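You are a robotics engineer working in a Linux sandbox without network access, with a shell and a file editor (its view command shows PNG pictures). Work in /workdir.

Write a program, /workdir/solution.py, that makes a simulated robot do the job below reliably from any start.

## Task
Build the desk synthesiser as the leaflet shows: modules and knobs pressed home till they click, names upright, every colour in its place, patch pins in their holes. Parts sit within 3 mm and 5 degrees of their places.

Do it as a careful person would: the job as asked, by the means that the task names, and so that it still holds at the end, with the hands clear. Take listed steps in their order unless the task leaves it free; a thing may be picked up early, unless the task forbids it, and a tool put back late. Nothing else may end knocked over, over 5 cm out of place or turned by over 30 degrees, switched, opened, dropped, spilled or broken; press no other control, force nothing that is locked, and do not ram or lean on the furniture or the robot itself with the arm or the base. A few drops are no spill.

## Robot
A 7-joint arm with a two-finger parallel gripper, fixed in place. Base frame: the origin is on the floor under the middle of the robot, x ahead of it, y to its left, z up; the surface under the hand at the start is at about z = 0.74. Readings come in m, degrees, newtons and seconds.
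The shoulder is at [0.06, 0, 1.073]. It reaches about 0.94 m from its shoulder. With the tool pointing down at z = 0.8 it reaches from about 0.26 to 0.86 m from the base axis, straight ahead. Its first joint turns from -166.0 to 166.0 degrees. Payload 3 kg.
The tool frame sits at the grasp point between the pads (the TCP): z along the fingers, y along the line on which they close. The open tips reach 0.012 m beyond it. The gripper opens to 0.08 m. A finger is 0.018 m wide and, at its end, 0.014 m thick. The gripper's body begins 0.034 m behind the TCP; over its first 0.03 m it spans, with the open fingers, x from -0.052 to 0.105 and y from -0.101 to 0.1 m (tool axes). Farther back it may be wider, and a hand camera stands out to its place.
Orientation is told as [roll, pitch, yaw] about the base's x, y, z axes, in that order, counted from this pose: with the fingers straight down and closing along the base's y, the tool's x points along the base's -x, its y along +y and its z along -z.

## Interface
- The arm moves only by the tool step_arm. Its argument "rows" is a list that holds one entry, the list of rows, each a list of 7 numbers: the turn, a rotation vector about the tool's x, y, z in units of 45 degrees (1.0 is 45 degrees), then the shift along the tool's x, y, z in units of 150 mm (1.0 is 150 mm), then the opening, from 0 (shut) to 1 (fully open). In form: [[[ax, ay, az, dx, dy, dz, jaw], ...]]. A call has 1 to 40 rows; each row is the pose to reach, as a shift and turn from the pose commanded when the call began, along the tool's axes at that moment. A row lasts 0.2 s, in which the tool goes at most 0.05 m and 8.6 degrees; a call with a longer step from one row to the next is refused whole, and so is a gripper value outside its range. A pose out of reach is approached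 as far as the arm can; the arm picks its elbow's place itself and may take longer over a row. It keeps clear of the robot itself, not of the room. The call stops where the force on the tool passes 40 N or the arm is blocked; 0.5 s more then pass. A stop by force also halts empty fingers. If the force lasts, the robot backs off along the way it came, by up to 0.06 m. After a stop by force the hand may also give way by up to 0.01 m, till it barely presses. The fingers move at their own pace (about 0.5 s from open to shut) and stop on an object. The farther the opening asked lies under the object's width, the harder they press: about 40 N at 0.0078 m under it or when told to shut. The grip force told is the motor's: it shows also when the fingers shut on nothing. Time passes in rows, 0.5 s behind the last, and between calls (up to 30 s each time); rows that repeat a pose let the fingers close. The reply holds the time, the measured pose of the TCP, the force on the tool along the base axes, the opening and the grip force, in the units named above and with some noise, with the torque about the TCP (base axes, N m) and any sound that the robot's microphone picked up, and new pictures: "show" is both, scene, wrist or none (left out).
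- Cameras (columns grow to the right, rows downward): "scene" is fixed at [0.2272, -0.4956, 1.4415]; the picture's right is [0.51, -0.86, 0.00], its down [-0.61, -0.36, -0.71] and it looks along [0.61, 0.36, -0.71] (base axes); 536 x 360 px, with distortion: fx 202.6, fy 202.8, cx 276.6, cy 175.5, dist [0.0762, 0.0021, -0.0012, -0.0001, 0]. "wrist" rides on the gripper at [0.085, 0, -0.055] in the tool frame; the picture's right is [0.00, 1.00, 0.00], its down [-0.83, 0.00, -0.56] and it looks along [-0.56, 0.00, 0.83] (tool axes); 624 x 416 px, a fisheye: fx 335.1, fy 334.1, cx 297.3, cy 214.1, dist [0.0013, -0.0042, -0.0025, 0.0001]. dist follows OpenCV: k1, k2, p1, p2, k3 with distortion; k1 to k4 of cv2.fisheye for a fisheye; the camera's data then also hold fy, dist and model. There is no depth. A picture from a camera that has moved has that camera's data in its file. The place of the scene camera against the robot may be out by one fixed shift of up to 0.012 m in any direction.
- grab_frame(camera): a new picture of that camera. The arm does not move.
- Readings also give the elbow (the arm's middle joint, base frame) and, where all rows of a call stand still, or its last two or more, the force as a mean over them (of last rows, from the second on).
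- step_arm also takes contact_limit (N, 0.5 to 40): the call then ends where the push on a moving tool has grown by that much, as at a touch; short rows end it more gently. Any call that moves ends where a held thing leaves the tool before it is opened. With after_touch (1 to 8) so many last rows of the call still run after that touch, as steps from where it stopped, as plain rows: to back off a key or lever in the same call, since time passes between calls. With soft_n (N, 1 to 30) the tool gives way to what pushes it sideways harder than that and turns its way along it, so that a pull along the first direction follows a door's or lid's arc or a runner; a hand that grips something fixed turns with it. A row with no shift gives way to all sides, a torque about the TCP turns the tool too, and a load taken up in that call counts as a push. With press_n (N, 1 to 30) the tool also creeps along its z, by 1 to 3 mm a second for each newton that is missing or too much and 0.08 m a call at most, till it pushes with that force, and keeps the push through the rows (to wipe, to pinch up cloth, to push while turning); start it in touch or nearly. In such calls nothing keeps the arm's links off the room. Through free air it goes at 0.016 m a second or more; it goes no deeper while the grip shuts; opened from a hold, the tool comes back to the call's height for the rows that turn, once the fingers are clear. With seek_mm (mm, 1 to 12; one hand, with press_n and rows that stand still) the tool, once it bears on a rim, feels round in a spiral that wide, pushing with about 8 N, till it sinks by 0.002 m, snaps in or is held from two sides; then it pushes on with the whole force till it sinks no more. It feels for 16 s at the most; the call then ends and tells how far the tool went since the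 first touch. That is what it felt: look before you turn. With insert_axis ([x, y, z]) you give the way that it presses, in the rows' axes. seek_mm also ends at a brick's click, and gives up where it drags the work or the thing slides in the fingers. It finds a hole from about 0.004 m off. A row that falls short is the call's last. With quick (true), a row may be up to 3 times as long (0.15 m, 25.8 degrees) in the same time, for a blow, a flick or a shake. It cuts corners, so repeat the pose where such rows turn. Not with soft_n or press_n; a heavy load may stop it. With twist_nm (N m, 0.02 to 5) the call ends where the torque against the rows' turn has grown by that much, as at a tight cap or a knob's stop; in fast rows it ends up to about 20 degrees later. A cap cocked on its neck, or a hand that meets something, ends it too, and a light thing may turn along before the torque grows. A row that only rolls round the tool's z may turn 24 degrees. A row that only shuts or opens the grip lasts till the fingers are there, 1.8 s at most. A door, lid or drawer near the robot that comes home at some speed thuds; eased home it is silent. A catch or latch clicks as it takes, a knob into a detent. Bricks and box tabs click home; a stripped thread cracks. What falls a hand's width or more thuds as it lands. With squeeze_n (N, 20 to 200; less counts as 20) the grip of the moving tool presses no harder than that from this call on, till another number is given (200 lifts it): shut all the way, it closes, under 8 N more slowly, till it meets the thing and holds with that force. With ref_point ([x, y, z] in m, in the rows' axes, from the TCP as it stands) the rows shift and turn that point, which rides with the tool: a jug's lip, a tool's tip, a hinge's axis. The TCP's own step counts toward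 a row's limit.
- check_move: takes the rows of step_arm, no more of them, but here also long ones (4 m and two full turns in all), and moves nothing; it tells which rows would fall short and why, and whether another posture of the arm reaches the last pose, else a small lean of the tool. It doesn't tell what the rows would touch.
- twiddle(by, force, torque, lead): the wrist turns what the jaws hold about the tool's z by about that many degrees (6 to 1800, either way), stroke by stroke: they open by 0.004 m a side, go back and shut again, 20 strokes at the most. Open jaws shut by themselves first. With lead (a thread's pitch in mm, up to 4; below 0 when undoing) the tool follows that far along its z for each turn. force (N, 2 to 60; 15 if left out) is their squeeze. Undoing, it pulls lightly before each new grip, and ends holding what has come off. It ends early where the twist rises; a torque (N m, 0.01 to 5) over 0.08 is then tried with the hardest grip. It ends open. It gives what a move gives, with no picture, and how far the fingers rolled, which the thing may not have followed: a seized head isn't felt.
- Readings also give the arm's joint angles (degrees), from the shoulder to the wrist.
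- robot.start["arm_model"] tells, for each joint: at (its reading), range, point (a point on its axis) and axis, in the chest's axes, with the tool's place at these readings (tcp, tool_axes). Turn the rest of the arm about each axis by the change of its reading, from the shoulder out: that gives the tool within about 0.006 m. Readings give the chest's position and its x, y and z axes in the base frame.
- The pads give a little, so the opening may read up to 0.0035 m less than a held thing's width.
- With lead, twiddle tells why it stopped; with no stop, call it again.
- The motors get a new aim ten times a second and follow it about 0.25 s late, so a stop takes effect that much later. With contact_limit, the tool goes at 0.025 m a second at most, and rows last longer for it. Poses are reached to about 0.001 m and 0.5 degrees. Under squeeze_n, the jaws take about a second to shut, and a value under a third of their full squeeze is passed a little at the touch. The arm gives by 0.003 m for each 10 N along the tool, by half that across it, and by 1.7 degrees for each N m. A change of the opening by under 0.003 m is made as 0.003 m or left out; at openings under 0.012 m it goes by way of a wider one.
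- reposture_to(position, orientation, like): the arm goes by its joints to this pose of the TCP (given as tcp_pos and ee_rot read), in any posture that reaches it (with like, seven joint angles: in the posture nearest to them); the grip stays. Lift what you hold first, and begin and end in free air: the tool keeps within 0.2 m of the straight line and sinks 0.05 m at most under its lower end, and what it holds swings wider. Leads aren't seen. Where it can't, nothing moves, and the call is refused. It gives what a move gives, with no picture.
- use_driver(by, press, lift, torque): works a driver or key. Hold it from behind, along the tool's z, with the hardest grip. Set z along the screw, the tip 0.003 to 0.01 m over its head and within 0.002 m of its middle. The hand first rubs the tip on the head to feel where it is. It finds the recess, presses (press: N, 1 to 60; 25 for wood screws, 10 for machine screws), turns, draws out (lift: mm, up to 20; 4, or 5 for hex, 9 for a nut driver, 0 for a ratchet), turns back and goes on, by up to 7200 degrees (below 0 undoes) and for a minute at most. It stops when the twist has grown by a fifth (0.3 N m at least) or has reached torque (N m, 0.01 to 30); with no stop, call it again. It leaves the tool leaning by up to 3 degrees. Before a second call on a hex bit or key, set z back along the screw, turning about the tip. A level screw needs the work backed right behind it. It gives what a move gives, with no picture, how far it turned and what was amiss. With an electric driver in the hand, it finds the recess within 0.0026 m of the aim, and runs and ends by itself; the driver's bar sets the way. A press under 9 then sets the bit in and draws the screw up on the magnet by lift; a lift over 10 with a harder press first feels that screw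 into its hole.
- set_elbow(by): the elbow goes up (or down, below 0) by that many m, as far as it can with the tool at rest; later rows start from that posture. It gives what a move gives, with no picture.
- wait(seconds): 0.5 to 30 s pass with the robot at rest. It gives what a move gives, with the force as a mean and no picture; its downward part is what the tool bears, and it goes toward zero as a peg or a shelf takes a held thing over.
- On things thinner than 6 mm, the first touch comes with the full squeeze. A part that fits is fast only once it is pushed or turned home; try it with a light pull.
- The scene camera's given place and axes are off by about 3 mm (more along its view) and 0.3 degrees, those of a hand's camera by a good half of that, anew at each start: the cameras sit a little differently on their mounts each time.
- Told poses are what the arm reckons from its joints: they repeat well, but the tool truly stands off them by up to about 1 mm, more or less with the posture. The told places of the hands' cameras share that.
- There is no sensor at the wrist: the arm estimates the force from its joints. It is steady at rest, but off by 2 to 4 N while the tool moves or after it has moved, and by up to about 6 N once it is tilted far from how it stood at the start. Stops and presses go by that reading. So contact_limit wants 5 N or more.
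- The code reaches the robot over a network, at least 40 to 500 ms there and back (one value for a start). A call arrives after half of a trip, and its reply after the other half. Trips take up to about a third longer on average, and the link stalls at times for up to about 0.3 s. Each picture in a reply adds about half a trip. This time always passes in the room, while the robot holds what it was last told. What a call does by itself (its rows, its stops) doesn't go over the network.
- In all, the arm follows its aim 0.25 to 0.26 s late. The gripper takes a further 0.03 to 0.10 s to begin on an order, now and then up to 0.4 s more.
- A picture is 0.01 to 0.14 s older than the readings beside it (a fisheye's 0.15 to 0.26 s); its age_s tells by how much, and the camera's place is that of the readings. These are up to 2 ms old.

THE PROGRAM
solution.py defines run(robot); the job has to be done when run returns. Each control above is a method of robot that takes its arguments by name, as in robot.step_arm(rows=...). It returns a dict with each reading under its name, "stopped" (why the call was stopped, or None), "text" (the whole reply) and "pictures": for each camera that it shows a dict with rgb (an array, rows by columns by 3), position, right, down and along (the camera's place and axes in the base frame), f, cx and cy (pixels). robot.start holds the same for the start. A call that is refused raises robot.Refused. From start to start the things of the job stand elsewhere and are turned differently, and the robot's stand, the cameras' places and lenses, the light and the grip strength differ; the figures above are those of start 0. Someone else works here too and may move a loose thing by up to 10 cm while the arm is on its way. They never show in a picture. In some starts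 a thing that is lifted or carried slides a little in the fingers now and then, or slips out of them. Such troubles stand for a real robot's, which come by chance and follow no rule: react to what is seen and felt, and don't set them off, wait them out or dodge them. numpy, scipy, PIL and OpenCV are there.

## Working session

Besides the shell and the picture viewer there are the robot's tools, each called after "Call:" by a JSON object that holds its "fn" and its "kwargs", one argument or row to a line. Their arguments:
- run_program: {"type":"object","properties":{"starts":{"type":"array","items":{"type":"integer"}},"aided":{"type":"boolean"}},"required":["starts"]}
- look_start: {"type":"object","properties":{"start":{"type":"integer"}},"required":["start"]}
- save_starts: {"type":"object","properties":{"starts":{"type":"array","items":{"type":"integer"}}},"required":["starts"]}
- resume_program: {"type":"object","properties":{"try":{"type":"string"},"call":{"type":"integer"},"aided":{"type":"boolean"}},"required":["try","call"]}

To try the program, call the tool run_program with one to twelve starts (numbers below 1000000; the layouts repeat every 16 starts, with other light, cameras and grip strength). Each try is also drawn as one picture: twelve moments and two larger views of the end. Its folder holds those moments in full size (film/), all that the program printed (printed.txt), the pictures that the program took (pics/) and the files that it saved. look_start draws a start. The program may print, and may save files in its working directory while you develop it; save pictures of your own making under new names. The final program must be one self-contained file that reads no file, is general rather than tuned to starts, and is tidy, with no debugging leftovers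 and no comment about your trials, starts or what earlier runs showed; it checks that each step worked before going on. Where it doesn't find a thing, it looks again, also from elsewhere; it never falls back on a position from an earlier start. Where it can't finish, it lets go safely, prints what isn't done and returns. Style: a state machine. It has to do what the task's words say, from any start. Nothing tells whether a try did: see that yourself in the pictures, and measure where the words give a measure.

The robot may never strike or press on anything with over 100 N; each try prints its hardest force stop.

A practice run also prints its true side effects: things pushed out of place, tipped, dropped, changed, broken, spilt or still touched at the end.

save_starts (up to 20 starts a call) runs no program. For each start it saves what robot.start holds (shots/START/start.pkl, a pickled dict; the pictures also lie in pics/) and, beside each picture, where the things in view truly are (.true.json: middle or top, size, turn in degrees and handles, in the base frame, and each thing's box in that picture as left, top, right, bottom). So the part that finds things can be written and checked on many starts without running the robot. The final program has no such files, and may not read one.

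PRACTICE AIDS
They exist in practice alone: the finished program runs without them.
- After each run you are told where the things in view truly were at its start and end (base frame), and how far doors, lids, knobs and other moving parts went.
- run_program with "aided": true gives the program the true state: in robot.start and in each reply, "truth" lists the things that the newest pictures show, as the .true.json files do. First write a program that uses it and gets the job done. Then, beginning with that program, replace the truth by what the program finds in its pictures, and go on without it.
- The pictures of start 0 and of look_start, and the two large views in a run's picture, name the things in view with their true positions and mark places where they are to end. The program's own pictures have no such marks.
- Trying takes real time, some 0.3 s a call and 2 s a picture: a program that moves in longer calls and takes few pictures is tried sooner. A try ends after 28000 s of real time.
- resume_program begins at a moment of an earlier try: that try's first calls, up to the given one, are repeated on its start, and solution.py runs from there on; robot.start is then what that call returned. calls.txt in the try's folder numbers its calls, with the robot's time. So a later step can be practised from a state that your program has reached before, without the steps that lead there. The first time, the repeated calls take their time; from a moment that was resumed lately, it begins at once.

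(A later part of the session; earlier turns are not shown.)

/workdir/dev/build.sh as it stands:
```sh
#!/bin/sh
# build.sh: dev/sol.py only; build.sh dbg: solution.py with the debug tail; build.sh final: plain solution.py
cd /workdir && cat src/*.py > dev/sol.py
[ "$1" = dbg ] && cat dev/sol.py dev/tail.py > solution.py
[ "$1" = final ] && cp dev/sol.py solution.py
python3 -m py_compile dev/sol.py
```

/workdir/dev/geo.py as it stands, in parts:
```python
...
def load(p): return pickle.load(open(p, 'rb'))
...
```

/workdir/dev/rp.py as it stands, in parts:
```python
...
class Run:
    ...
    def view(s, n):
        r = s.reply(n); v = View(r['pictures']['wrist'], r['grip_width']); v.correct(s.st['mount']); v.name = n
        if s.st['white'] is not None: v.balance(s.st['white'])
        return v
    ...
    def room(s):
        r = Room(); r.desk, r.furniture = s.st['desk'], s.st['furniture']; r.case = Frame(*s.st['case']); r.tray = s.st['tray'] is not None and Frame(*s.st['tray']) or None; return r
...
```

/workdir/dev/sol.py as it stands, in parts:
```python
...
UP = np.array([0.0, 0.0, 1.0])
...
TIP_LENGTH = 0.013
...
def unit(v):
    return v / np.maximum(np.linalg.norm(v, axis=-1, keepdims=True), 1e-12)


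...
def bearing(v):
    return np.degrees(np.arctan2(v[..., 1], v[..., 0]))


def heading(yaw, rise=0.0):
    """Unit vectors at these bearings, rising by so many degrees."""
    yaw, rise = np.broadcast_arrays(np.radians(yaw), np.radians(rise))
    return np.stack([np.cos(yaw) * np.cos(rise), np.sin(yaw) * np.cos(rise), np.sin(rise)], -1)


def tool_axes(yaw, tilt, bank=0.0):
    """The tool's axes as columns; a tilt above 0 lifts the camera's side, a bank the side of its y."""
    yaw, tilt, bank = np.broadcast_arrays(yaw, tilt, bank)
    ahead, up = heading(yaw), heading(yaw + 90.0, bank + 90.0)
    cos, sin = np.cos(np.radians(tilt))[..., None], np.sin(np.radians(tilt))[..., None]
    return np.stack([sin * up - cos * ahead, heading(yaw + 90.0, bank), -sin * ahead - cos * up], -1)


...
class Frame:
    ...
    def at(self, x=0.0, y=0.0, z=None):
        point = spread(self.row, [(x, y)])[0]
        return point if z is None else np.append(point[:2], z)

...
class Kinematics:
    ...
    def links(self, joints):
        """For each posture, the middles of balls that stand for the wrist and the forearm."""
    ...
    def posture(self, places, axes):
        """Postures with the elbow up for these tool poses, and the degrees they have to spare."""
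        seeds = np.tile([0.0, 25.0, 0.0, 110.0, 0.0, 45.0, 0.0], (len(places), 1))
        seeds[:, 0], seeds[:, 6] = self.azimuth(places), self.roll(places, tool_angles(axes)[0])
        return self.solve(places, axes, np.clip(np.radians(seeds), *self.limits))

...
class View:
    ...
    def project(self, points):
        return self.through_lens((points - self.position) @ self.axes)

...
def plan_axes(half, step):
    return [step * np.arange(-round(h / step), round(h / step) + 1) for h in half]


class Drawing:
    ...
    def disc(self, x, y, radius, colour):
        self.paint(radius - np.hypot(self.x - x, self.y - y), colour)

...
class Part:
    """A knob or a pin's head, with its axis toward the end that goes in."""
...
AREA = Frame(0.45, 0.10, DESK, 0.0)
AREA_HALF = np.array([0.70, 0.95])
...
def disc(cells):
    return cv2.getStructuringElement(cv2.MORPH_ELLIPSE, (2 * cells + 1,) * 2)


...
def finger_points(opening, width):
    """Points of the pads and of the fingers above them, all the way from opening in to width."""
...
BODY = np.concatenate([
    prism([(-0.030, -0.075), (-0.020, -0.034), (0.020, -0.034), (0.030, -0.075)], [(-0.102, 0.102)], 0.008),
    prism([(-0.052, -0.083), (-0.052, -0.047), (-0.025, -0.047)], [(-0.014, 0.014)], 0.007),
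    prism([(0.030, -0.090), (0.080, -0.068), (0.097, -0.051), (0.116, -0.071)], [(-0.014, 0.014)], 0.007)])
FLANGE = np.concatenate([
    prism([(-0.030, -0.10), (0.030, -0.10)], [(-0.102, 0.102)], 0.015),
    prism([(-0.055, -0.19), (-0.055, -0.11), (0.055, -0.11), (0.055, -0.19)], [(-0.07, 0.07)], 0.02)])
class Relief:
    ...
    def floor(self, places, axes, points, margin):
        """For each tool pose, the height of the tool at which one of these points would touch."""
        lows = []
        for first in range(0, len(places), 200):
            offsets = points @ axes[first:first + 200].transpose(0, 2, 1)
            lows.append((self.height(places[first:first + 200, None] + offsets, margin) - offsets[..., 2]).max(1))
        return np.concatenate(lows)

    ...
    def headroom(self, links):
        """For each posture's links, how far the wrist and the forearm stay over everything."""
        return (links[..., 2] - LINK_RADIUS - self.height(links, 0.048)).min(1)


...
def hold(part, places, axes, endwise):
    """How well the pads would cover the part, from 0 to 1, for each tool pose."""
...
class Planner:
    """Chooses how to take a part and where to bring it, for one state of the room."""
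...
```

View /workdir/v/a.png

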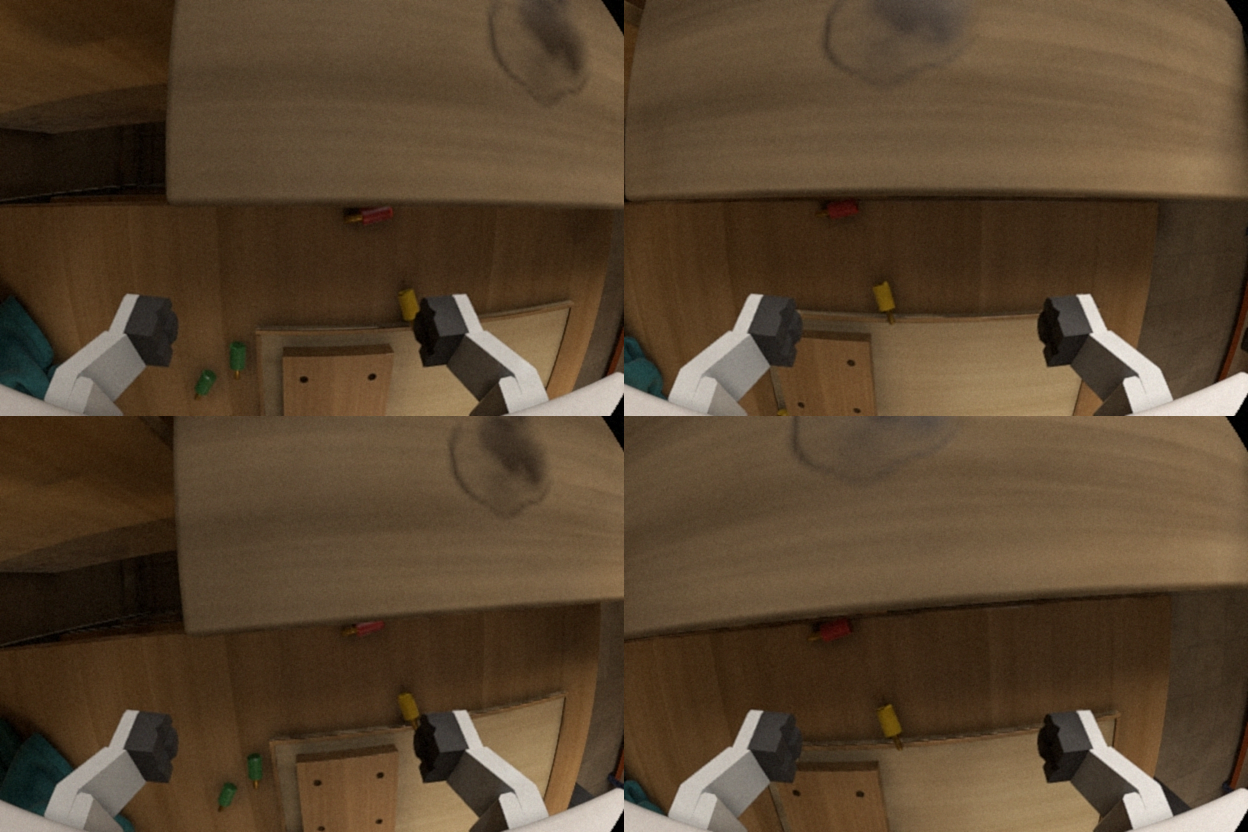

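```bash
cd /workdir/dev; cat > t_p64b.py <<'EOF'
from rp import *
R=Run('018_start64'); room=R.room(); K=R.K; room.desk,room.furniture=pickle.load(open(R.d+'chart.pkl','rb'))
part=Part('pin','red',np.array([0.8703,0.0160,0.746]),heading(bearing(np.array([.55,.84]))),way_known=True); room.loose=[part]
P=Planner(K,room,part); rel=P.relief
for turn,tilts in ((90,(45,50,55,60)),(270,(-24,-32,-36,-40))):
 for sk in (0,-12):
  for tilt in tilts:
    yaw=np.array([bearing(part.axis)+turn+sk]); ax=tool_axes(yaw,np.array([tilt])); middle=part.centre+TIP_LENGTH/2*part.axis
    s=''
    for sh in (0.0,0.003,0.006):
        pl=middle+np.sign(tilt)*sh*heading(yaw); pl[:,2]=part.foot+.0007-0.012*ax[:,2,2]+0.009*np.abs(ax[:,2,0])
        pads,shanks=finger_points(.038,.033); j,sp=K.posture(pl,ax)
        s+=f" | h{hold(part,pl,ax,True)[0]:.2f} sp{sp[0]:.0f} hr{1000*rel.headroom(K.links(j))[0]:.0f} "+' '.join(f'{1000*(rel.floor(pl,ax,pts,m)[0]-pl[0,2]):.0f}' for pts,m in ((pads,.001),(shanks,.002),(BODY,.005),(FLANGE,.008)))
    print(sk,tilt,s)
EOF
OMP_NUM_THREADS=1 python3 t_p64b.py
```

```text
0 45  | h0.23 sp25 hr14 116 -16 72 -33 | h0.35 sp25 hr14 114 -16 66 -33 | h0.07 sp26 hr14 111 -16 66 -33
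0 50  | h0.18 sp21 hr-3 118 -15 68 -23 | h0.43 sp21 hr-3 113 -15 68 -23 | h0.12 sp21 hr-2 110 -15 -0 -23
0 55  | h0.16 sp15 hr-20 119 -13 69 -12 | h0.38 sp15 hr-20 114 -13 4 -12 | h0.19 sp15 hr-20 109 -13 8 -12
0 60  | h0.15 sp8 hr-39 119 -11 13 -1 | h0.35 sp8 hr-38 116 -11 13 -1 | h0.27 sp9 hr-38 111 -11 16 -1
-12 45  | h0.17 sp25 hr27 109 -16 -0 -33 | h0.04 sp26 hr27 107 -16 -0 -33 | h0.00 sp26 hr28 -1 -16 -0 -33
-12 50  | h0.13 sp23 hr15 110 -15 -1 -23 | h0.09 sp23 hr15 106 -15 -1 -23 | h0.00 sp23 hr16 -1 -15 -0 -23
-12 55  | h0.11 sp19 hr3 109 -13 4 -12 | h0.16 sp19 hr3 105 -13 4 -12 | h0.00 sp19 hr4 -1 -13 8 -12
-12 60  | h0.11 sp15 hr-9 109 -11 13 -1 | h0.24 sp15 hr-8 104 -11 13 -1 | h0.00 sp15 hr-8 -1 -11 16 -1
0 -24  | h0.40 sp30 hr69 115 91 72 1 | h0.24 sp31 hr69 114 -21 72 1 | h0.07 sp32 hr69 113 -21 72 1
0 -32  | h0.44 sp31 hr45 115 90 73 -18 | h0.23 sp31 hr45 113 -20 69 -59 | h0.02 sp32 hr45 112 -20 69 -59
0 -36  | h0.37 sp30 hr43 116 -19 70 -51 | h0.25 sp30 hr44 113 -19 70 -51 | h0.02 sp31 hr44 111 -19 70 -51
0 -40  | h0.30 sp28 hr30 115 -18 71 -44 | h0.29 sp29 hr30 113 -18 71 -44 | h0.03 sp29 hr31 110 -18 65 -44
-12 -24  | h0.22 sp25 hr69 113 -21 65 -18 | h0.05 sp26 hr69 -1 -21 49 -18 | h0.00 sp27 hr69 -1 -21 46 -18
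-12 -32  | h0.21 sp29 hr51 111 -20 44 -59 | h0.00 sp30 hr51 110 -20 44 -59 | h0.00 sp30 hr51 -1 -20 41 -59
-12 -36  | h0.23 sp29 hr39 111 -19 40 -51 | h0.00 sp29 hr39 109 -19 40 -51 | h0.00 sp29 hr40 -1 -19 36 -51
-12 -40  | h0.24 sp28 hr28 110 -18 39 -44 | h0.00 sp28 hr28 108 -18 35 -44 | h0.00 sp28 hr41 -1 -18 29 -44
```

```bash
cd /workdir; grep -n "red pin" runs/018_start64/log.txt | head -20; cat dev/lg.sh; sh dev/lg.sh 018_start64 255 270 150
```

```text
48:  loose red pin [0.769  0.2779 0.7486] ax[-0.5   0.86  0.  ] q0.78 f0
49:  loose red pin [0.8639 0.0797 0.746 ] ax[0.57 0.82 0.  ] q0.71 f0
290:  loose red pin [0.769  0.2779 0.7486] ax[-0.5   0.86  0.  ] q0.78 f0
291:  loose red pin [0.8639 0.0797 0.746 ] ax[0.57 0.82 0.  ] q0.71 f0
420:  part red pin [0.769  0.2779 0.7486] ax[-0.5   0.86  0.  ] q0.78 f0
421:inspect [red pin in A1 try 0]
424:  part red pin [0.7688 0.2779 0.746 ] ax[-0.52  0.86  0.  ] q0.79 f0
425:plan [red pin in A1 try 1]
427:grip [red pin in A1 try 1]
432:set_down [red pin in A1 try 1]
437:inspect [red pin in A1 try 1]
441:  part red pin [0.6071 0.0505 0.752 ] ax[-1. -0. -0.] q0.80 f0
442:plan [red pin in A1 try 2]
444:grip [red pin in A1 try 2]
449:insert [red pin in A1 try 2]
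455:check [red pin in A1 try 2]
458:choose [red pin in A1 try 2]
459:  part red pin [0.8648 0.0793 0.746 ] ax[0.58 0.81 0.  ] q0.74 f0
460:inspect [red pin in C2 try 0]
463:  part red pin [0.8647 0.0787 0.746 ] ax[0.56 0.83 0.  ] q0.70 f0
#!/bin/sh
# lg.sh run first last: log lines between two call numbers
awk -v a=$2 -v b=$3 '/^    #/{n=substr($1,2)+0} n>=a-1&&n<=b' runs/*$1/log.txt | grep -v '^  loose' | sed -E 's/stopped in row ([0-9]+): ([^;]{0,40})[^|]*/S\1:\2/; s/contact_limit/cl/; s/stops so far[^|]*//; s/\| stopped in row.*//' | cut -c1-${4:-170}
    #254 step n2  PIC t616 [0.8613, 0.1383, 0.8765] F[1.0, -1.6, -1.6] w0.08  
    #255 step n4  PIC t617 [0.8244, 0.0353, 0.8765] F[-0.9, -1.4, -1.9] w0.08  
  part red pin [0.8647 0.0787 0.746 ] ax[0.56 0.83 0.  ] q0.70 f1
choose [red pin in C2 try 2]
  part red pin [0.8704 0.0148 0.746 ] ax[0.55 0.84 0.  ] q0.68 f0
inspect [red pin in C2 try 2]
    #256 step n3  PIC t619 [0.8673, 0.0744, 0.877] F[-0.1, -1.3, 0.4] w0.08  
    #257 step n5  PIC t621 [0.8292, -0.0288, 0.9105] F[0.1, -1.3, -0.3] w0.08  
  part red pin [0.8704 0.0148 0.746 ] ax[0.55 0.84 0.  ] q0.68 f0
choose [red pin in C2 try 3]
  part red pin [0.8704 0.0148 0.746 ] ax[0.55 0.84 0.  ] q0.68 f0
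search_again [red pin in C2 try 3]
    #258 step n6  PIC t623 [0.7202, 0.1292, 0.929] F[0.1, -1.3, -0.2] w0.08  
    #259 step n5  PIC t624 [0.6534, 0.0117, 0.9288] F[1.3, -0.7, 0.1] w0.08  
  tray [  0.7068   0.0917   0.749  314.9898]
choose [red pin in C2 try 3]
  part red pin [0.8684 0.0162 0.746 ] ax[0.56 0.83 0.  ] q0.69 f0
inspect [red pin in C2 try 3]
    #260 step n7  PIC t628 [0.8755, 0.0744, 0.8766] F[0.5, -1.5, 0.2] w0.08  
    #261 step n5  PIC t630 [0.8215, -0.0202, 0.9058] F[0.2, -1.3, 0.1] w0.08  
  part red pin [0.8702 0.0161 0.7491] ax[0.53 0.85 0.  ] q0.46 f0
plan [red pin in C2 try 4]
give_up_part [red pin in C2 try 4]
choose [red pin in C2 try 4]
  part red pin [0.8702 0.0161 0.7491] ax[0.53 0.85 0.  ] q0.46 f1
inspect [red pin in C2 try 4]
    #262 step n6  PIC t632 [0.8672, 0.0758, 0.8795] F[-0.4, -0.3, -0.4] w0.08  
    #263 step n5  PIC t635 [0.8293, -0.0274, 0.9101] F[0.2, -0.1, -0.9] w0.08  
  part red pin [0.8702 0.0161 0.7491] ax[0.53 0.85 0.  ] q0.46 f1
choose [red pin in C2 try 5]
  part red pin [0.8702 0.0161 0.7491] ax[0.53 0.85 0.  ] q0.46 f1
search_again [red pin in C2 try 5]
    #264 step n35  PIC t643 [0.6636, 0.1088, 0.9299] F[1.2, 1.7, -0.9] w0.08  
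    #265 step n5  PIC t645 [0.7937, 0.0721, 0.9295] F[-0.1, 1.2, 1.0] w0.08  
  tray [  0.7068   0.0917   0.749  314.9898]
choose [red pin in C2 try 5]
  part red pin [0.87   0.0153 0.746 ] ax[0.58 0.81 0.  ] q0.69 f0
inspect [red pin in C2 try 5]
    #266 step n40  t655 [0.7504, 0.061, 0.89] F[0.6, -1.2, -0.5] w0.08  
    #267 step n5  PIC t656 [0.8927, 0.0695, 0.8775] F[-1.1, -1.2, -0.4] w0.08  
    #268 step n5  PIC t658 [0.8137, -0.0062, 0.8973] F[-0.8, -2.5, 0.8] w0.08  
  part red pin [0.8705 0.0156 0.746 ] ax[0.54 0.84 0.  ] q0.67 f0
plan [red pin in C2 try 6]
give_up_part [red pin in C2 try 6]
choose [red pin in C2 try 6]
  part red pin [0.8705 0.0156 0.746 ] ax[0.54 0.84 0.  ] q0.67 f1
inspect [red pin in C2 try 6]
    #269 step n4  PIC t660 [0.898, 0.0684, 0.8987] F[0.3, -1.7, 0.5] w0.08  
    #270 step n6  PIC t662 [0.8141, -0.0022, 0.8773] F[-0.6, -1.6, -0.5] w0.08  
  part red pin [0.8703 0.0166 0.746 ] ax[0.51 0.86 0.  ] q0.62 f1
plan [red pin in C2 try 7]
give_up_part [red pin in C2 try 7]
choose [red pin in C2 try 7]
  part red pin [0.8703 0.0166 0.746 ] ax[0.51 0.86 0.  ] q0.62 f2
inspect [red pin in C2 try 7]
```

```bash
cd /workdir; sed -n 460,478p runs/018_start64/log.txt | cut -c1-220; python3 - <<'EOF'
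import pickle
c=pickle.load(open('/workdir/runs/018_start64/calls.pkl','rb'))
EOF
```

```text
inspect [red pin in C2 try 0]
    #246 step n28  PIC t592 [0.8635, 0.1388, 0.8777] F[0.3, -0.7, 0.0] w0.08  
    #247 step n4  PIC t593 [0.8232, 0.0365, 0.8764] F[0.0, 0.2, -0.4] w0.08  
  part red pin [0.8647 0.0787 0.746 ] ax[0.56 0.83 0.  ] q0.70 f0
plan [red pin in C2 try 1]
  grasp [0.8697 0.0833 0.7547] yaw 326 tilt -16.0 open 0.043 c[ 0.0039 -0.0065  0.0079] lean 77 v1.98 -> None
grip [red pin in C2 try 1]
    #248 step n31  t601 [0.8688, 0.0844, 0.7743] F[1.1, -1.1, -0.8] w0.0429  
    #249 step n4 contact_limit=8.0 t602 [0.8706, 0.0833, 0.7555] F[0.1, -0.4, -0.4] w0.0429  
    #250 step n3  t604 [0.8705, 0.0826, 0.7545] F[-0.3, -0.5, -0.1] w0.0  
    #251 step n2  t605 [0.8704, 0.0825, 0.7546] F[-0.8, -0.5, 0.0] w0.0426  
    #252 step n3  t606 [0.8701, 0.0833, 0.7845] F[0.2, 0.1, 0.0] w0.0426  
inspect [red pin in C2 try 1]
    #253 step n40  t615 [0.8251, 0.1288, 0.8706] F[0.3, -1.5, 0.4] w0.08  
    #254 step n2  PIC t616 [0.8613, 0.1383, 0.8765] F[1.0, -1.6, -1.6] w0.08  
    #255 step n4  PIC t617 [0.8244, 0.0353, 0.8765] F[-0.9, -1.4, -1.9] w0.08  
  part red pin [0.8647 0.0787 0.746 ] ax[0.56 0.83 0.  ] q0.70 f1
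choose [red pin in C2 try 2]
  part red pin [0.8704 0.0148 0.746 ] ax[0.55 0.84 0.  ] q0.68 f0
```

```bash
cd /workdir/dev; cat > t_p64c.py <<'EOF'
from rp import *
ims=[]
for nm,ns in (('018_start64',(267,268)),('018_start73',None),('018_start78',None),('018_start77',None)):
    R=Run(nm); room=R.room(); room.desk,room.furniture=pickle.load(open(R.d+'chart.pkl','rb'))
    x,y=plan_axes(AREA_HALF,.004); m=np.uint8(room.furniture>.82)
    if ns is None:
        tr=room.tray; ns=sorted(R.pics[:22],key=lambda n: np.linalg.norm(R.calls[n][2]['pictures']['wrist']['position']-(tr.at()+unit(tr.at()-room.case.at())*.15+.3*UP)))[:1]
    for n in ns:
        v=R.view(n); im=v.rgb.copy()
        for k,col in ((0,(255,0,255)),(3,(0,255,255))):
            e=cv2.erode(m,disc(k)); e=e-cv2.erode(e,disc(1)); r,c=np.nonzero(e); P=np.column_stack([AREA.x+x[c],AREA.y+y[r],np.full(len(r),.86)])
            for u in v.project(P): cv2.circle(im,tuple(np.round(u).astype(int).tolist()),1,col,-1)
        ims.append(im)
ims.append(ims[0]*0)
cv2.imwrite('/workdir/v/a.png',np.vstack([np.hstack(ims[i:i+2]) for i in (0,2,4)])[...,::-1])
EOF
OMP_NUM_THREADS=1 python3 t_p64c.py
```

```text
(no output)
```

View /workdir/v/a.png

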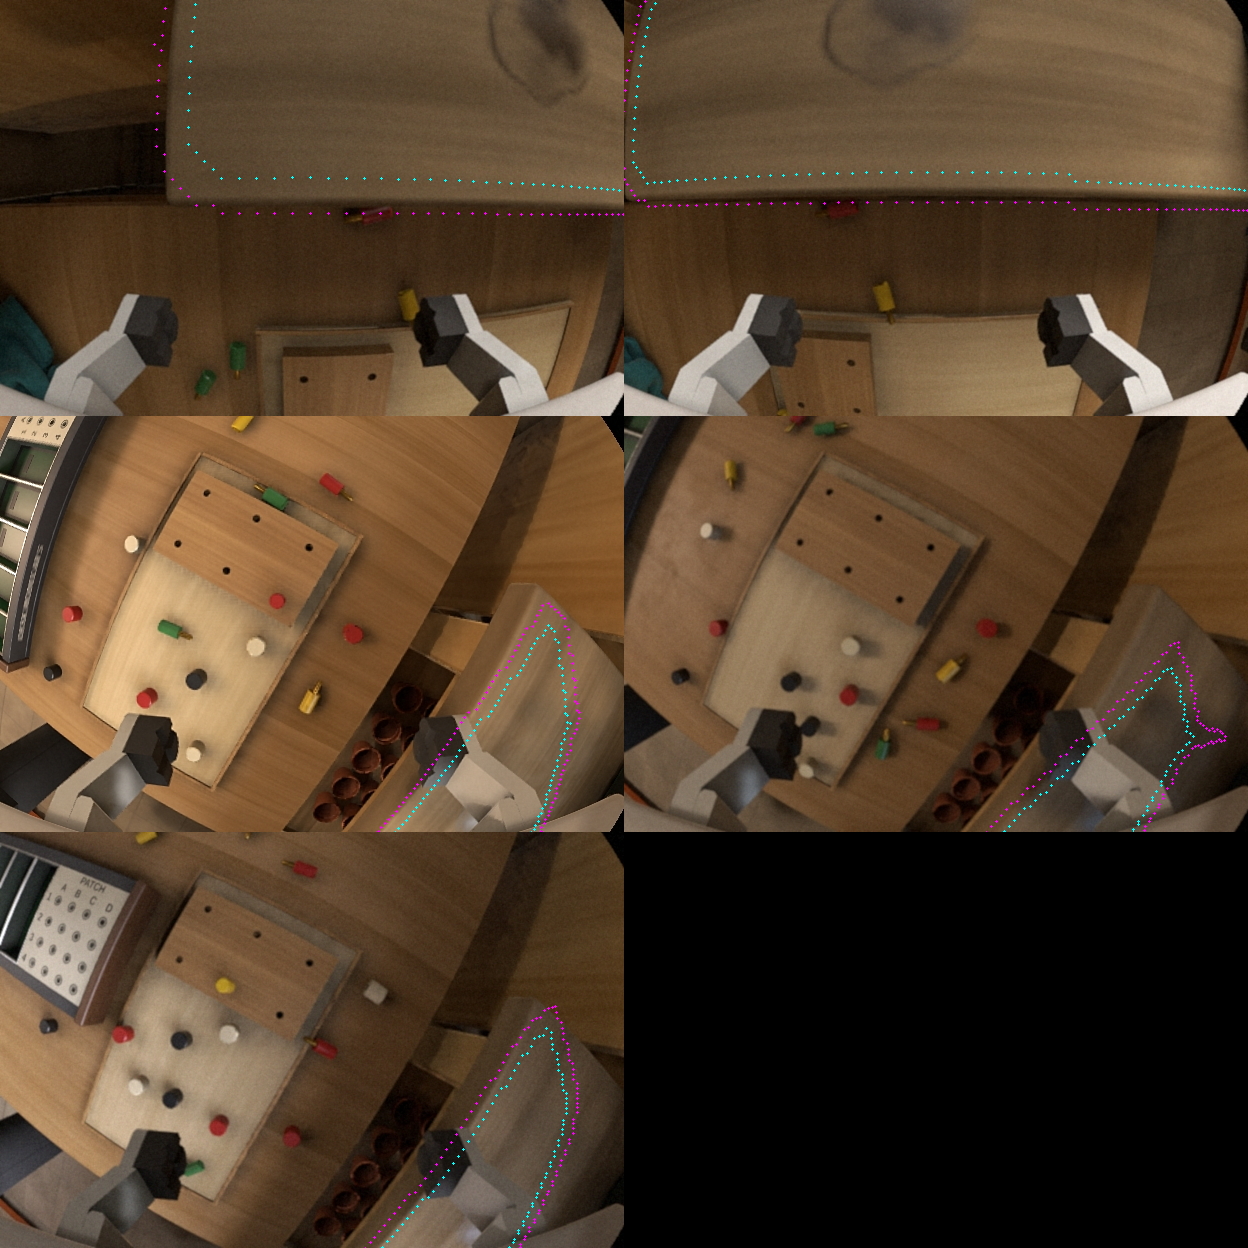

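```bash
cd /workdir/dev; sh build.sh dbg && cat mis_tail.py >> ../solution.py && python3 -m py_compile ../solution.py
```

```text
(no output)
```

Call:
{"fn": "run_program", "kwargs": {
  "starts": [48,50,53,56,59,76],
  "aided": true
}}

```text
start 48: the program ran to its end; ended at 1491 s after 573 calls; force stops 5, the hardest at 59 N; side effects: scale tare was pressed out of turn; picture: runs/020_start48/film.png
truly, at the start (base frame, m): synthesiser case middle [0.468, 0.357, 0.762], turned -142.0 degrees; patch pin middle [0.766, 0.284, 0.746], turned 30.0 degrees; patch pin middle [0.868, 0.085, 0.746], turned -34.0 degrees; patch pin middle [0.798, 0.046, 0.749], turned 24.0 degrees; patch pin middle [0.774, 0.211, 0.752], turned 59.0 degrees; patch pin middle [0.859, 0.167, 0.746], turned -140.0 degrees; patch pin middle [0.861, 0.208, 0.746], turned 16.0 degrees; oscillator module middle [0.324, 0.59, 0.769], turned -48.0 degrees; filter module middle [0.264, 0.434, 0.769], turned -48.0 degrees; envelope module middle [0.274, 0.646, 0.769], turned -48.0 degrees; echo module middle [0.163, 0.544, 0.769], turned -48.0 degrees; output module middle [0.375, 0.535, 0.769], turned -48.0 degrees; round knob middle [0.624, 0.225, 0.748], turned 118.0 degrees; round knob middle [0.668, 0.053, 0.754], turned 45.0 degrees; round knob middle [0.616, 0.001, 0.754], turned -123.0 degrees; round knob middle [0.507, 0.128, 0.748], turned 110.0 degrees
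truly, at the end (base frame, m): synthesiser case middle [0.468, 0.357, 0.762], turned -142.0 degrees; patch pin middle [0.364, 0.277, 0.783], turned -157.0 degrees; patch pin middle [0.413, 0.286, 0.783], turned 173.0 degrees; patch pin middle [0.368, 0.307, 0.783], turned 40.0 degrees; patch pin middle [0.77, 0.199, 0.752], turned 47.0 degrees; patch pin middle [0.373, 0.338, 0.783], turned -102.0 degrees; patch pin middle [0.361, 0.245, 0.783], turned -171.0 degrees; oscillator module middle [0.581, 0.444, 0.777], turned -142.0 degrees; filter module middle [0.544, 0.416, 0.777], turned -142.0 degrees; envelope module middle [0.508, 0.388, 0.777], turned -142.0 degrees; echo module middle [0.472, 0.359, 0.777], turned -143.0 degrees; output module middle [0.435, 0.331, 0.777], turned -142.0 degrees; round knob middle [0.451, 0.386, 0.793], turned 105.0 degrees; round knob middle [0.56, 0.471, 0.793], turned 37.0 degrees; round knob middle [0.492, 0.332, 0.793], turned 11.0 degrees; round knob middle [0.529, 0.361, 0.793], turned 101.0 degrees
Not done: the yellow pin in D4.
fitted 19 calls 574 real 2186 MB 340 pops 0 DROPblumod after_slip@57 after_slip@100 DROPblamod after_slip@130 DROPcrekno after_slip@185 DROPcrekno after_slip@244 DROPcrekno after_slip@271 missed@283 gone@285 search_again@285 missed@413 gone@415 search_again@415 gone@419 search_again@419 back_off@443 give_up_part@444 search_again@444 search_again@472 search_again@496 search_again@518

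start 50: the program ran to its end; ended at 1134 s after 445 calls; force stops 1, the hardest at 40 N; side effects: none; picture: runs/020_start50/film.png
truly, at the start (base frame, m): synthesiser case middle [0.439, 0.305, 0.762], turned -122.0 degrees; patch pin middle [0.745, 0.26, 0.746], turned 27.0 degrees; patch pin middle [0.805, 0.057, 0.746], turned 130.0 degrees; patch pin middle [0.761, -0.039, 0.746], turned 85.0 degrees; patch pin middle [0.817, 0.1, 0.753], turned 67.0 degrees; patch pin middle [0.695, 0.194, 0.755], turned 150.0 degrees; oscillator module middle [0.301, 0.565, 0.769], turned -48.0 degrees; filter module middle [0.241, 0.408, 0.769], turned -48.0 degrees; envelope module middle [0.25, 0.62, 0.769], turned -48.0 degrees; echo module middle [0.177, 0.49, 0.769], turned -167.0 degrees; output module middle [0.351, 0.509, 0.769], turned -48.0 degrees; round knob middle [0.556, 0.041, 0.754], turned -174.0 degrees; round knob middle [0.587, -0.075, 0.748], turned -27.0 degrees; round knob middle [0.644, -0.073, 0.754], turned 97.0 degrees; round knob middle [0.66, 0.111, 0.754], turned 166.0 degrees; round knob middle [0.632, -0.008, 0.754], turned 42.0 degrees
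truly, at the end (base frame, m): synthesiser case middle [0.439, 0.305, 0.762], turned -122.0 degrees; patch pin middle [0.411, 0.219, 0.783], turned -150.0 degrees; patch pin middle [0.369, 0.193, 0.783], turned -134.0 degrees; patch pin middle [0.32, 0.198, 0.783], turned -167.0 degrees; patch pin middle [0.362, 0.224, 0.783], turned 164.0 degrees; patch pin middle [0.376, 0.163, 0.783], turned -118.0 degrees; patch pin middle [0.355, 0.254, 0.783], turned 117.0 degrees; oscillator module middle [0.515, 0.425, 0.777], turned -122.0 degrees; filter module middle [0.491, 0.386, 0.777], turned -122.0 degrees; envelope module middle [0.466, 0.348, 0.777], turned -122.0 degrees; echo module middle [0.442, 0.309, 0.777], turned -122.0 degrees; output module middle [0.417, 0.27, 0.777], turned -122.0 degrees; round knob middle [0.446, 0.252, 0.793], turned -166.0 degrees; round knob middle [0.495, 0.329, 0.793], turned 18.0 degrees; round knob middle [0.437, 0.366, 0.793], turned 102.0 degrees; round knob middle [0.462, 0.405, 0.793], turned 125.0 degrees
truly, parts that move: kitchen scale tare button slides from 0 (shut) to 2 (open) mm: -0 at the start, -0 to -0 on the way, -0 at the end
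fitted 20 calls 446 real 1746 MB 341 pops 0 DROPblumod after_slip@50 DROPgremod after_slip@94 DROPredpin after_slip@268 search_again@285 DROPyelpin after_slip@348 DROPgrepin unseen@418

start 53: the program ran to its end; ended at 1457 s after 552 calls; force stops 3, the hardest at 40 N; side effects: none; picture: runs/020_start53/film.png
truly, at the start (base frame, m): synthesiser case middle [0.481, 0.347, 0.762], turned 69.0 degrees; patch pin middle [0.734, 0.297, 0.746], turned -174.0 degrees; patch pin middle [0.855, 0.085, 0.746], turned 135.0 degrees; patch pin middle [0.81, 0.052, 0.746], turned -18.0 degrees; patch pin middle [0.703, 0.261, 0.746], turned 84.0 degrees; patch pin middle [0.696, -0.002, 0.752], turned -20.0 degrees; patch pin middle [0.822, 0.252, 0.746], turned -117.0 degrees; oscillator module middle [0.32, 0.597, 0.769], turned -43.0 degrees; filter module middle [0.273, 0.436, 0.769], turned -43.0 degrees; envelope module middle [0.265, 0.648, 0.769], turned -43.0 degrees; echo module middle [0.186, 0.507, 0.769], turned -46.0 degrees; output module middle [0.375, 0.546, 0.769], turned -43.0 degrees; round knob middle [0.501, 0.085, 0.748], turned -30.0 degrees; round knob middle [0.654, 0.059, 0.754], turned 155.0 degrees; round knob middle [0.703, -0.098, 0.748], turned -123.0 degrees; round knob middle [0.59, 0.18, 0.748], turned -27.0 degrees
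truly, at the end (base frame, m): synthesiser case middle [0.481, 0.347, 0.762], turned 69.0 degrees; patch pin middle [0.529, 0.469, 0.783], turned 157.0 degrees; patch pin middle [0.493, 0.437, 0.783], turned -23.0 degrees; patch pin middle [0.578, 0.475, 0.783], turned 174.0 degrees; patch pin middle [0.542, 0.441, 0.783], turned -179.0 degrees; patch pin middle [0.554, 0.412, 0.783], turned -36.0 degrees; patch pin middle [0.517, 0.498, 0.783], turned 40.0 degrees; oscillator module middle [0.43, 0.214, 0.777], turned 69.0 degrees; filter module middle [0.446, 0.257, 0.777], turned 69.0 degrees; envelope module middle [0.463, 0.3, 0.777], turned 69.0 degrees; echo module middle [0.48, 0.343, 0.777], turned 69.0 degrees; output module middle [0.497, 0.386, 0.777], turned 69.0 degrees; round knob middle [0.512, 0.331, 0.793], turned -34.0 degrees; round knob middle [0.472, 0.207, 0.792], turned 97.0 degrees; round knob middle [0.495, 0.288, 0.793], turned -142.0 degrees; round knob middle [0.431, 0.312, 0.793], turned -32.0 degrees
Not done: the lower knob of the oscillator module.
fitted 19 calls 553 real 2149 MB 341 pops 0 DROPblumod after_slip@55 DROPoramod noentry@83 gone@116 DROPblakno after_slip@150 gone@318 DROPcrekno after_slip@375 DROPyelpin after_slip@484

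start 56: the program ran to its end; ended at 954 s after 400 calls; force stops 0; side effects: none; picture: runs/020_start56/film.png
truly, at the start (base frame, m): synthesiser case middle [0.481, 0.405, 0.762], turned -102.0 degrees; patch pin middle [0.752, 0.343, 0.746], turned 115.0 degrees; patch pin middle [0.732, 0.147, 0.752], turned -94.0 degrees; patch pin middle [0.759, 0.157, 0.752], turned -121.0 degrees; patch pin middle [0.699, 0.351, 0.746], turned -28.0 degrees; patch pin middle [0.82, 0.205, 0.764], turned -45.0 degrees; patch pin middle [0.737, 0.386, 0.746], turned -63.0 degrees; oscillator module middle [0.335, 0.683, 0.769], turned -46.0 degrees; filter module middle [0.28, 0.525, 0.769], turned -46.0 degrees; envelope module middle [0.283, 0.737, 0.769], turned -46.0 degrees; echo module middle [0.175, 0.632, 0.769], turned -46.0 degrees; output module middle [0.387, 0.629, 0.769], turned -46.0 degrees; round knob middle [0.663, 0.174, 0.754], turned 69.0 degrees; round knob middle [0.689, 0.119, 0.754], turned 99.0 degrees; round knob middle [0.651, 0.0, 0.748], turned 97.0 degrees; round knob middle [0.633, 0.159, 0.754], turned 45.0 degrees
truly, at the end (base frame, m): synthesiser case middle [0.48, 0.404, 0.762], turned -102.0 degrees; patch pin middle [0.453, 0.275, 0.783], turned 136.0 degrees; patch pin middle [0.484, 0.313, 0.783], turned -144.0 degrees; patch pin middle [0.436, 0.3, 0.783], turned -146.0 degrees; patch pin middle [0.405, 0.262, 0.783], turned -106.0 degrees; patch pin middle [0.47, 0.249, 0.783], turned -102.0 degrees; patch pin middle [0.419, 0.327, 0.783], turned 77.0 degrees; oscillator module middle [0.51, 0.542, 0.777], turned -102.0 degrees; filter module middle [0.5, 0.497, 0.777], turned -102.0 degrees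; envelope module middle [0.491, 0.452, 0.777], turned -102.0 degrees; echo module middle [0.481, 0.407, 0.777], turned -102.0 degrees; output module middle [0.471, 0.362, 0.777], turned -102.0 degrees; round knob middle [0.543, 0.535, 0.793], turned 73.0 degrees; round knob middle [0.467, 0.505, 0.793], turned 103.0 degrees; round knob middle [0.457, 0.46, 0.793], turned 110.0 degrees; round knob middle [0.476, 0.55, 0.793], turned 48.0 degrees
fitted 20 calls 401 real 1390 MB 340 pops 0 DROPredkno after_slip@113 DROPcrekno after_slip@156 DROPredkno after_slip@252 DROPredpin after_slip@282

start 59: the program ran to its end; ended at 1221 s after 472 calls; force stops 1, the hardest at 40 N; side effects: none; picture: runs/020_start59/film.png
truly, at the start (base frame, m): synthesiser case middle [0.576, 0.376, 0.762], turned 52.0 degrees; patch pin middle [0.761, 0.342, 0.746], turned -163.0 degrees; patch pin middle [0.772, 0.221, 0.746], turned 142.0 degrees; patch pin middle [0.779, 0.287, 0.746], turned -112.0 degrees; oscillator module middle [0.448, 0.641, 0.769], turned -35.0 degrees; filter module middle [0.422, 0.475, 0.769], turned -35.0 degrees; envelope module middle [0.387, 0.684, 0.769], turned -35.0 degrees; echo module middle [0.332, 0.543, 0.769], turned -122.0 degrees; output module middle [0.509, 0.598, 0.769], turned -35.0 degrees; round knob middle [0.774, 0.088, 0.754], turned 45.0 degrees; round knob middle [0.772, -0.011, 0.754], turned -35.0 degrees; round knob middle [0.882, 0.011, 0.748], turned -96.0 degrees; round knob middle [0.619, 0.129, 0.748], turned -40.0 degrees; round knob middle [0.82, 0.037, 0.754], turned 58.0 degrees; module board middle [0.404, 0.58, 0.744], turned -35.0 degrees
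truly, at the end (base frame, m): synthesiser case middle [0.576, 0.377, 0.762], turned 51.0 degrees; patch pin middle [0.659, 0.48, 0.783], turned 72.0 degrees; patch pin middle [0.614, 0.459, 0.783], turned -159.0 degrees; patch pin middle [0.662, 0.449, 0.783], turned 81.0 degrees; patch pin middle [0.706, 0.47, 0.783], turned 96.0 degrees; patch pin middle [0.665, 0.418, 0.783], turned -130.0 degrees; patch pin middle [0.656, 0.511, 0.783], turned 38.0 degrees; oscillator module middle [0.487, 0.266, 0.777], turned 51.0 degrees; filter module middle [0.516, 0.302, 0.777], turned 51.0 degrees; envelope module middle [0.545, 0.338, 0.777], turned 51.0 degrees; echo module middle [0.574, 0.374, 0.777], turned 51.0 degrees; output module middle [0.602, 0.41, 0.777], turned 52.0 degrees; round knob middle [0.461, 0.288, 0.793], turned 76.0 degrees; round knob middle [0.514, 0.245, 0.793], turned 53.0 degrees; round knob middle [0.547, 0.395, 0.793], turned -16.0 degrees; round knob middle [0.518, 0.359, 0.793], turned 110.0 degrees
truly, parts that move: heated propagator warmth selector turns from 0 (shut) to 150 (open) degrees: 0 at the start, 0 to 0 on the way, 0 at the end; heated propagator lamp switch turns from 0 (shut) to 48 (open) degrees: -0 at the start, -0 to -0 on the way, -0 at the end
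fitted 20 calls 473 real 1806 MB 341 pops 0 DROPblumod after_slip@57 DROPredkno after_slip@132 DROPblakno after_slip@156 DROPblakno after_slip@195 DROPcrekno after_slip@270 nudge@322 search_again@337 gone@347 search_again@347 missed@362 gone@364

start 76: the program ran to its end; ended at 1008 s after 390 calls; force stops 3, the hardest at 40 N; side effects: none; picture: runs/020_start76/film.png
truly, at the start (base frame, m): synthesiser case middle [0.519, 0.405, 0.762], turned -46.0 degrees; patch pin middle [0.706, 0.432, 0.746], turned -73.0 degrees; patch pin middle [0.823, 0.123, 0.756], turned -75.0 degrees; patch pin middle [0.75, 0.205, 0.764], turned -45.0 degrees; patch pin middle [0.803, 0.324, 0.746], turned 25.0 degrees; patch pin middle [0.856, 0.204, 0.752], turned -44.0 degrees; patch pin middle [0.82, 0.278, 0.746], turned 17.0 degrees; oscillator module middle [0.32, 0.671, 0.769], turned -46.0 degrees; filter module middle [0.265, 0.513, 0.769], turned -46.0 degrees; envelope module middle [0.268, 0.725, 0.769], turned -46.0 degrees; echo module middle [0.203, 0.598, 0.769], turned -139.0 degrees; output module middle [0.372, 0.618, 0.769], turned -46.0 degrees; round knob middle [0.562, 0.197, 0.748], turned 57.0 degrees; round knob middle [0.666, 0.137, 0.754], turned 129.0 degrees; round knob middle [0.669, 0.023, 0.754], turned -44.0 degrees; round knob middle [0.626, 0.215, 0.748], turned 27.0 degrees
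truly, at the end (base frame, m): synthesiser case middle [0.519, 0.404, 0.762], turned -46.0 degrees; patch pin middle [0.596, 0.356, 0.783], turned -135.0 degrees; patch pin middle [0.611, 0.309, 0.783], turned 116.0 degrees; patch pin middle [0.579, 0.31, 0.783], turned -46.0 degrees; patch pin middle [0.595, 0.262, 0.783], turned 87.0 degrees; patch pin middle [0.642, 0.309, 0.783], turned -118.0 degrees; patch pin middle [0.548, 0.31, 0.783], turned 43.0 degrees; oscillator module middle [0.419, 0.506, 0.777], turned -46.0 degrees; filter module middle [0.452, 0.473, 0.777], turned -46.0 degrees; envelope module middle [0.484, 0.44, 0.777], turned -46.0 degrees; echo module middle [0.516, 0.407, 0.777], turned -46.0 degrees; output module middle [0.548, 0.374, 0.777], turned -46.0 degrees; round knob middle [0.444, 0.529, 0.793], turned 59.0 degrees; round knob middle [0.395, 0.482, 0.793], turned 128.0 degrees; round knob middle [0.54, 0.431, 0.793], turned -90.0 degrees; round knob middle [0.508, 0.463, 0.793], turned -19.0 degrees
fitted 20 calls 391 real 1484 MB 342 pops 0 DROPblamod after_slip@95 missed@252 DROPredpin after_slip@283 search_again@289
```

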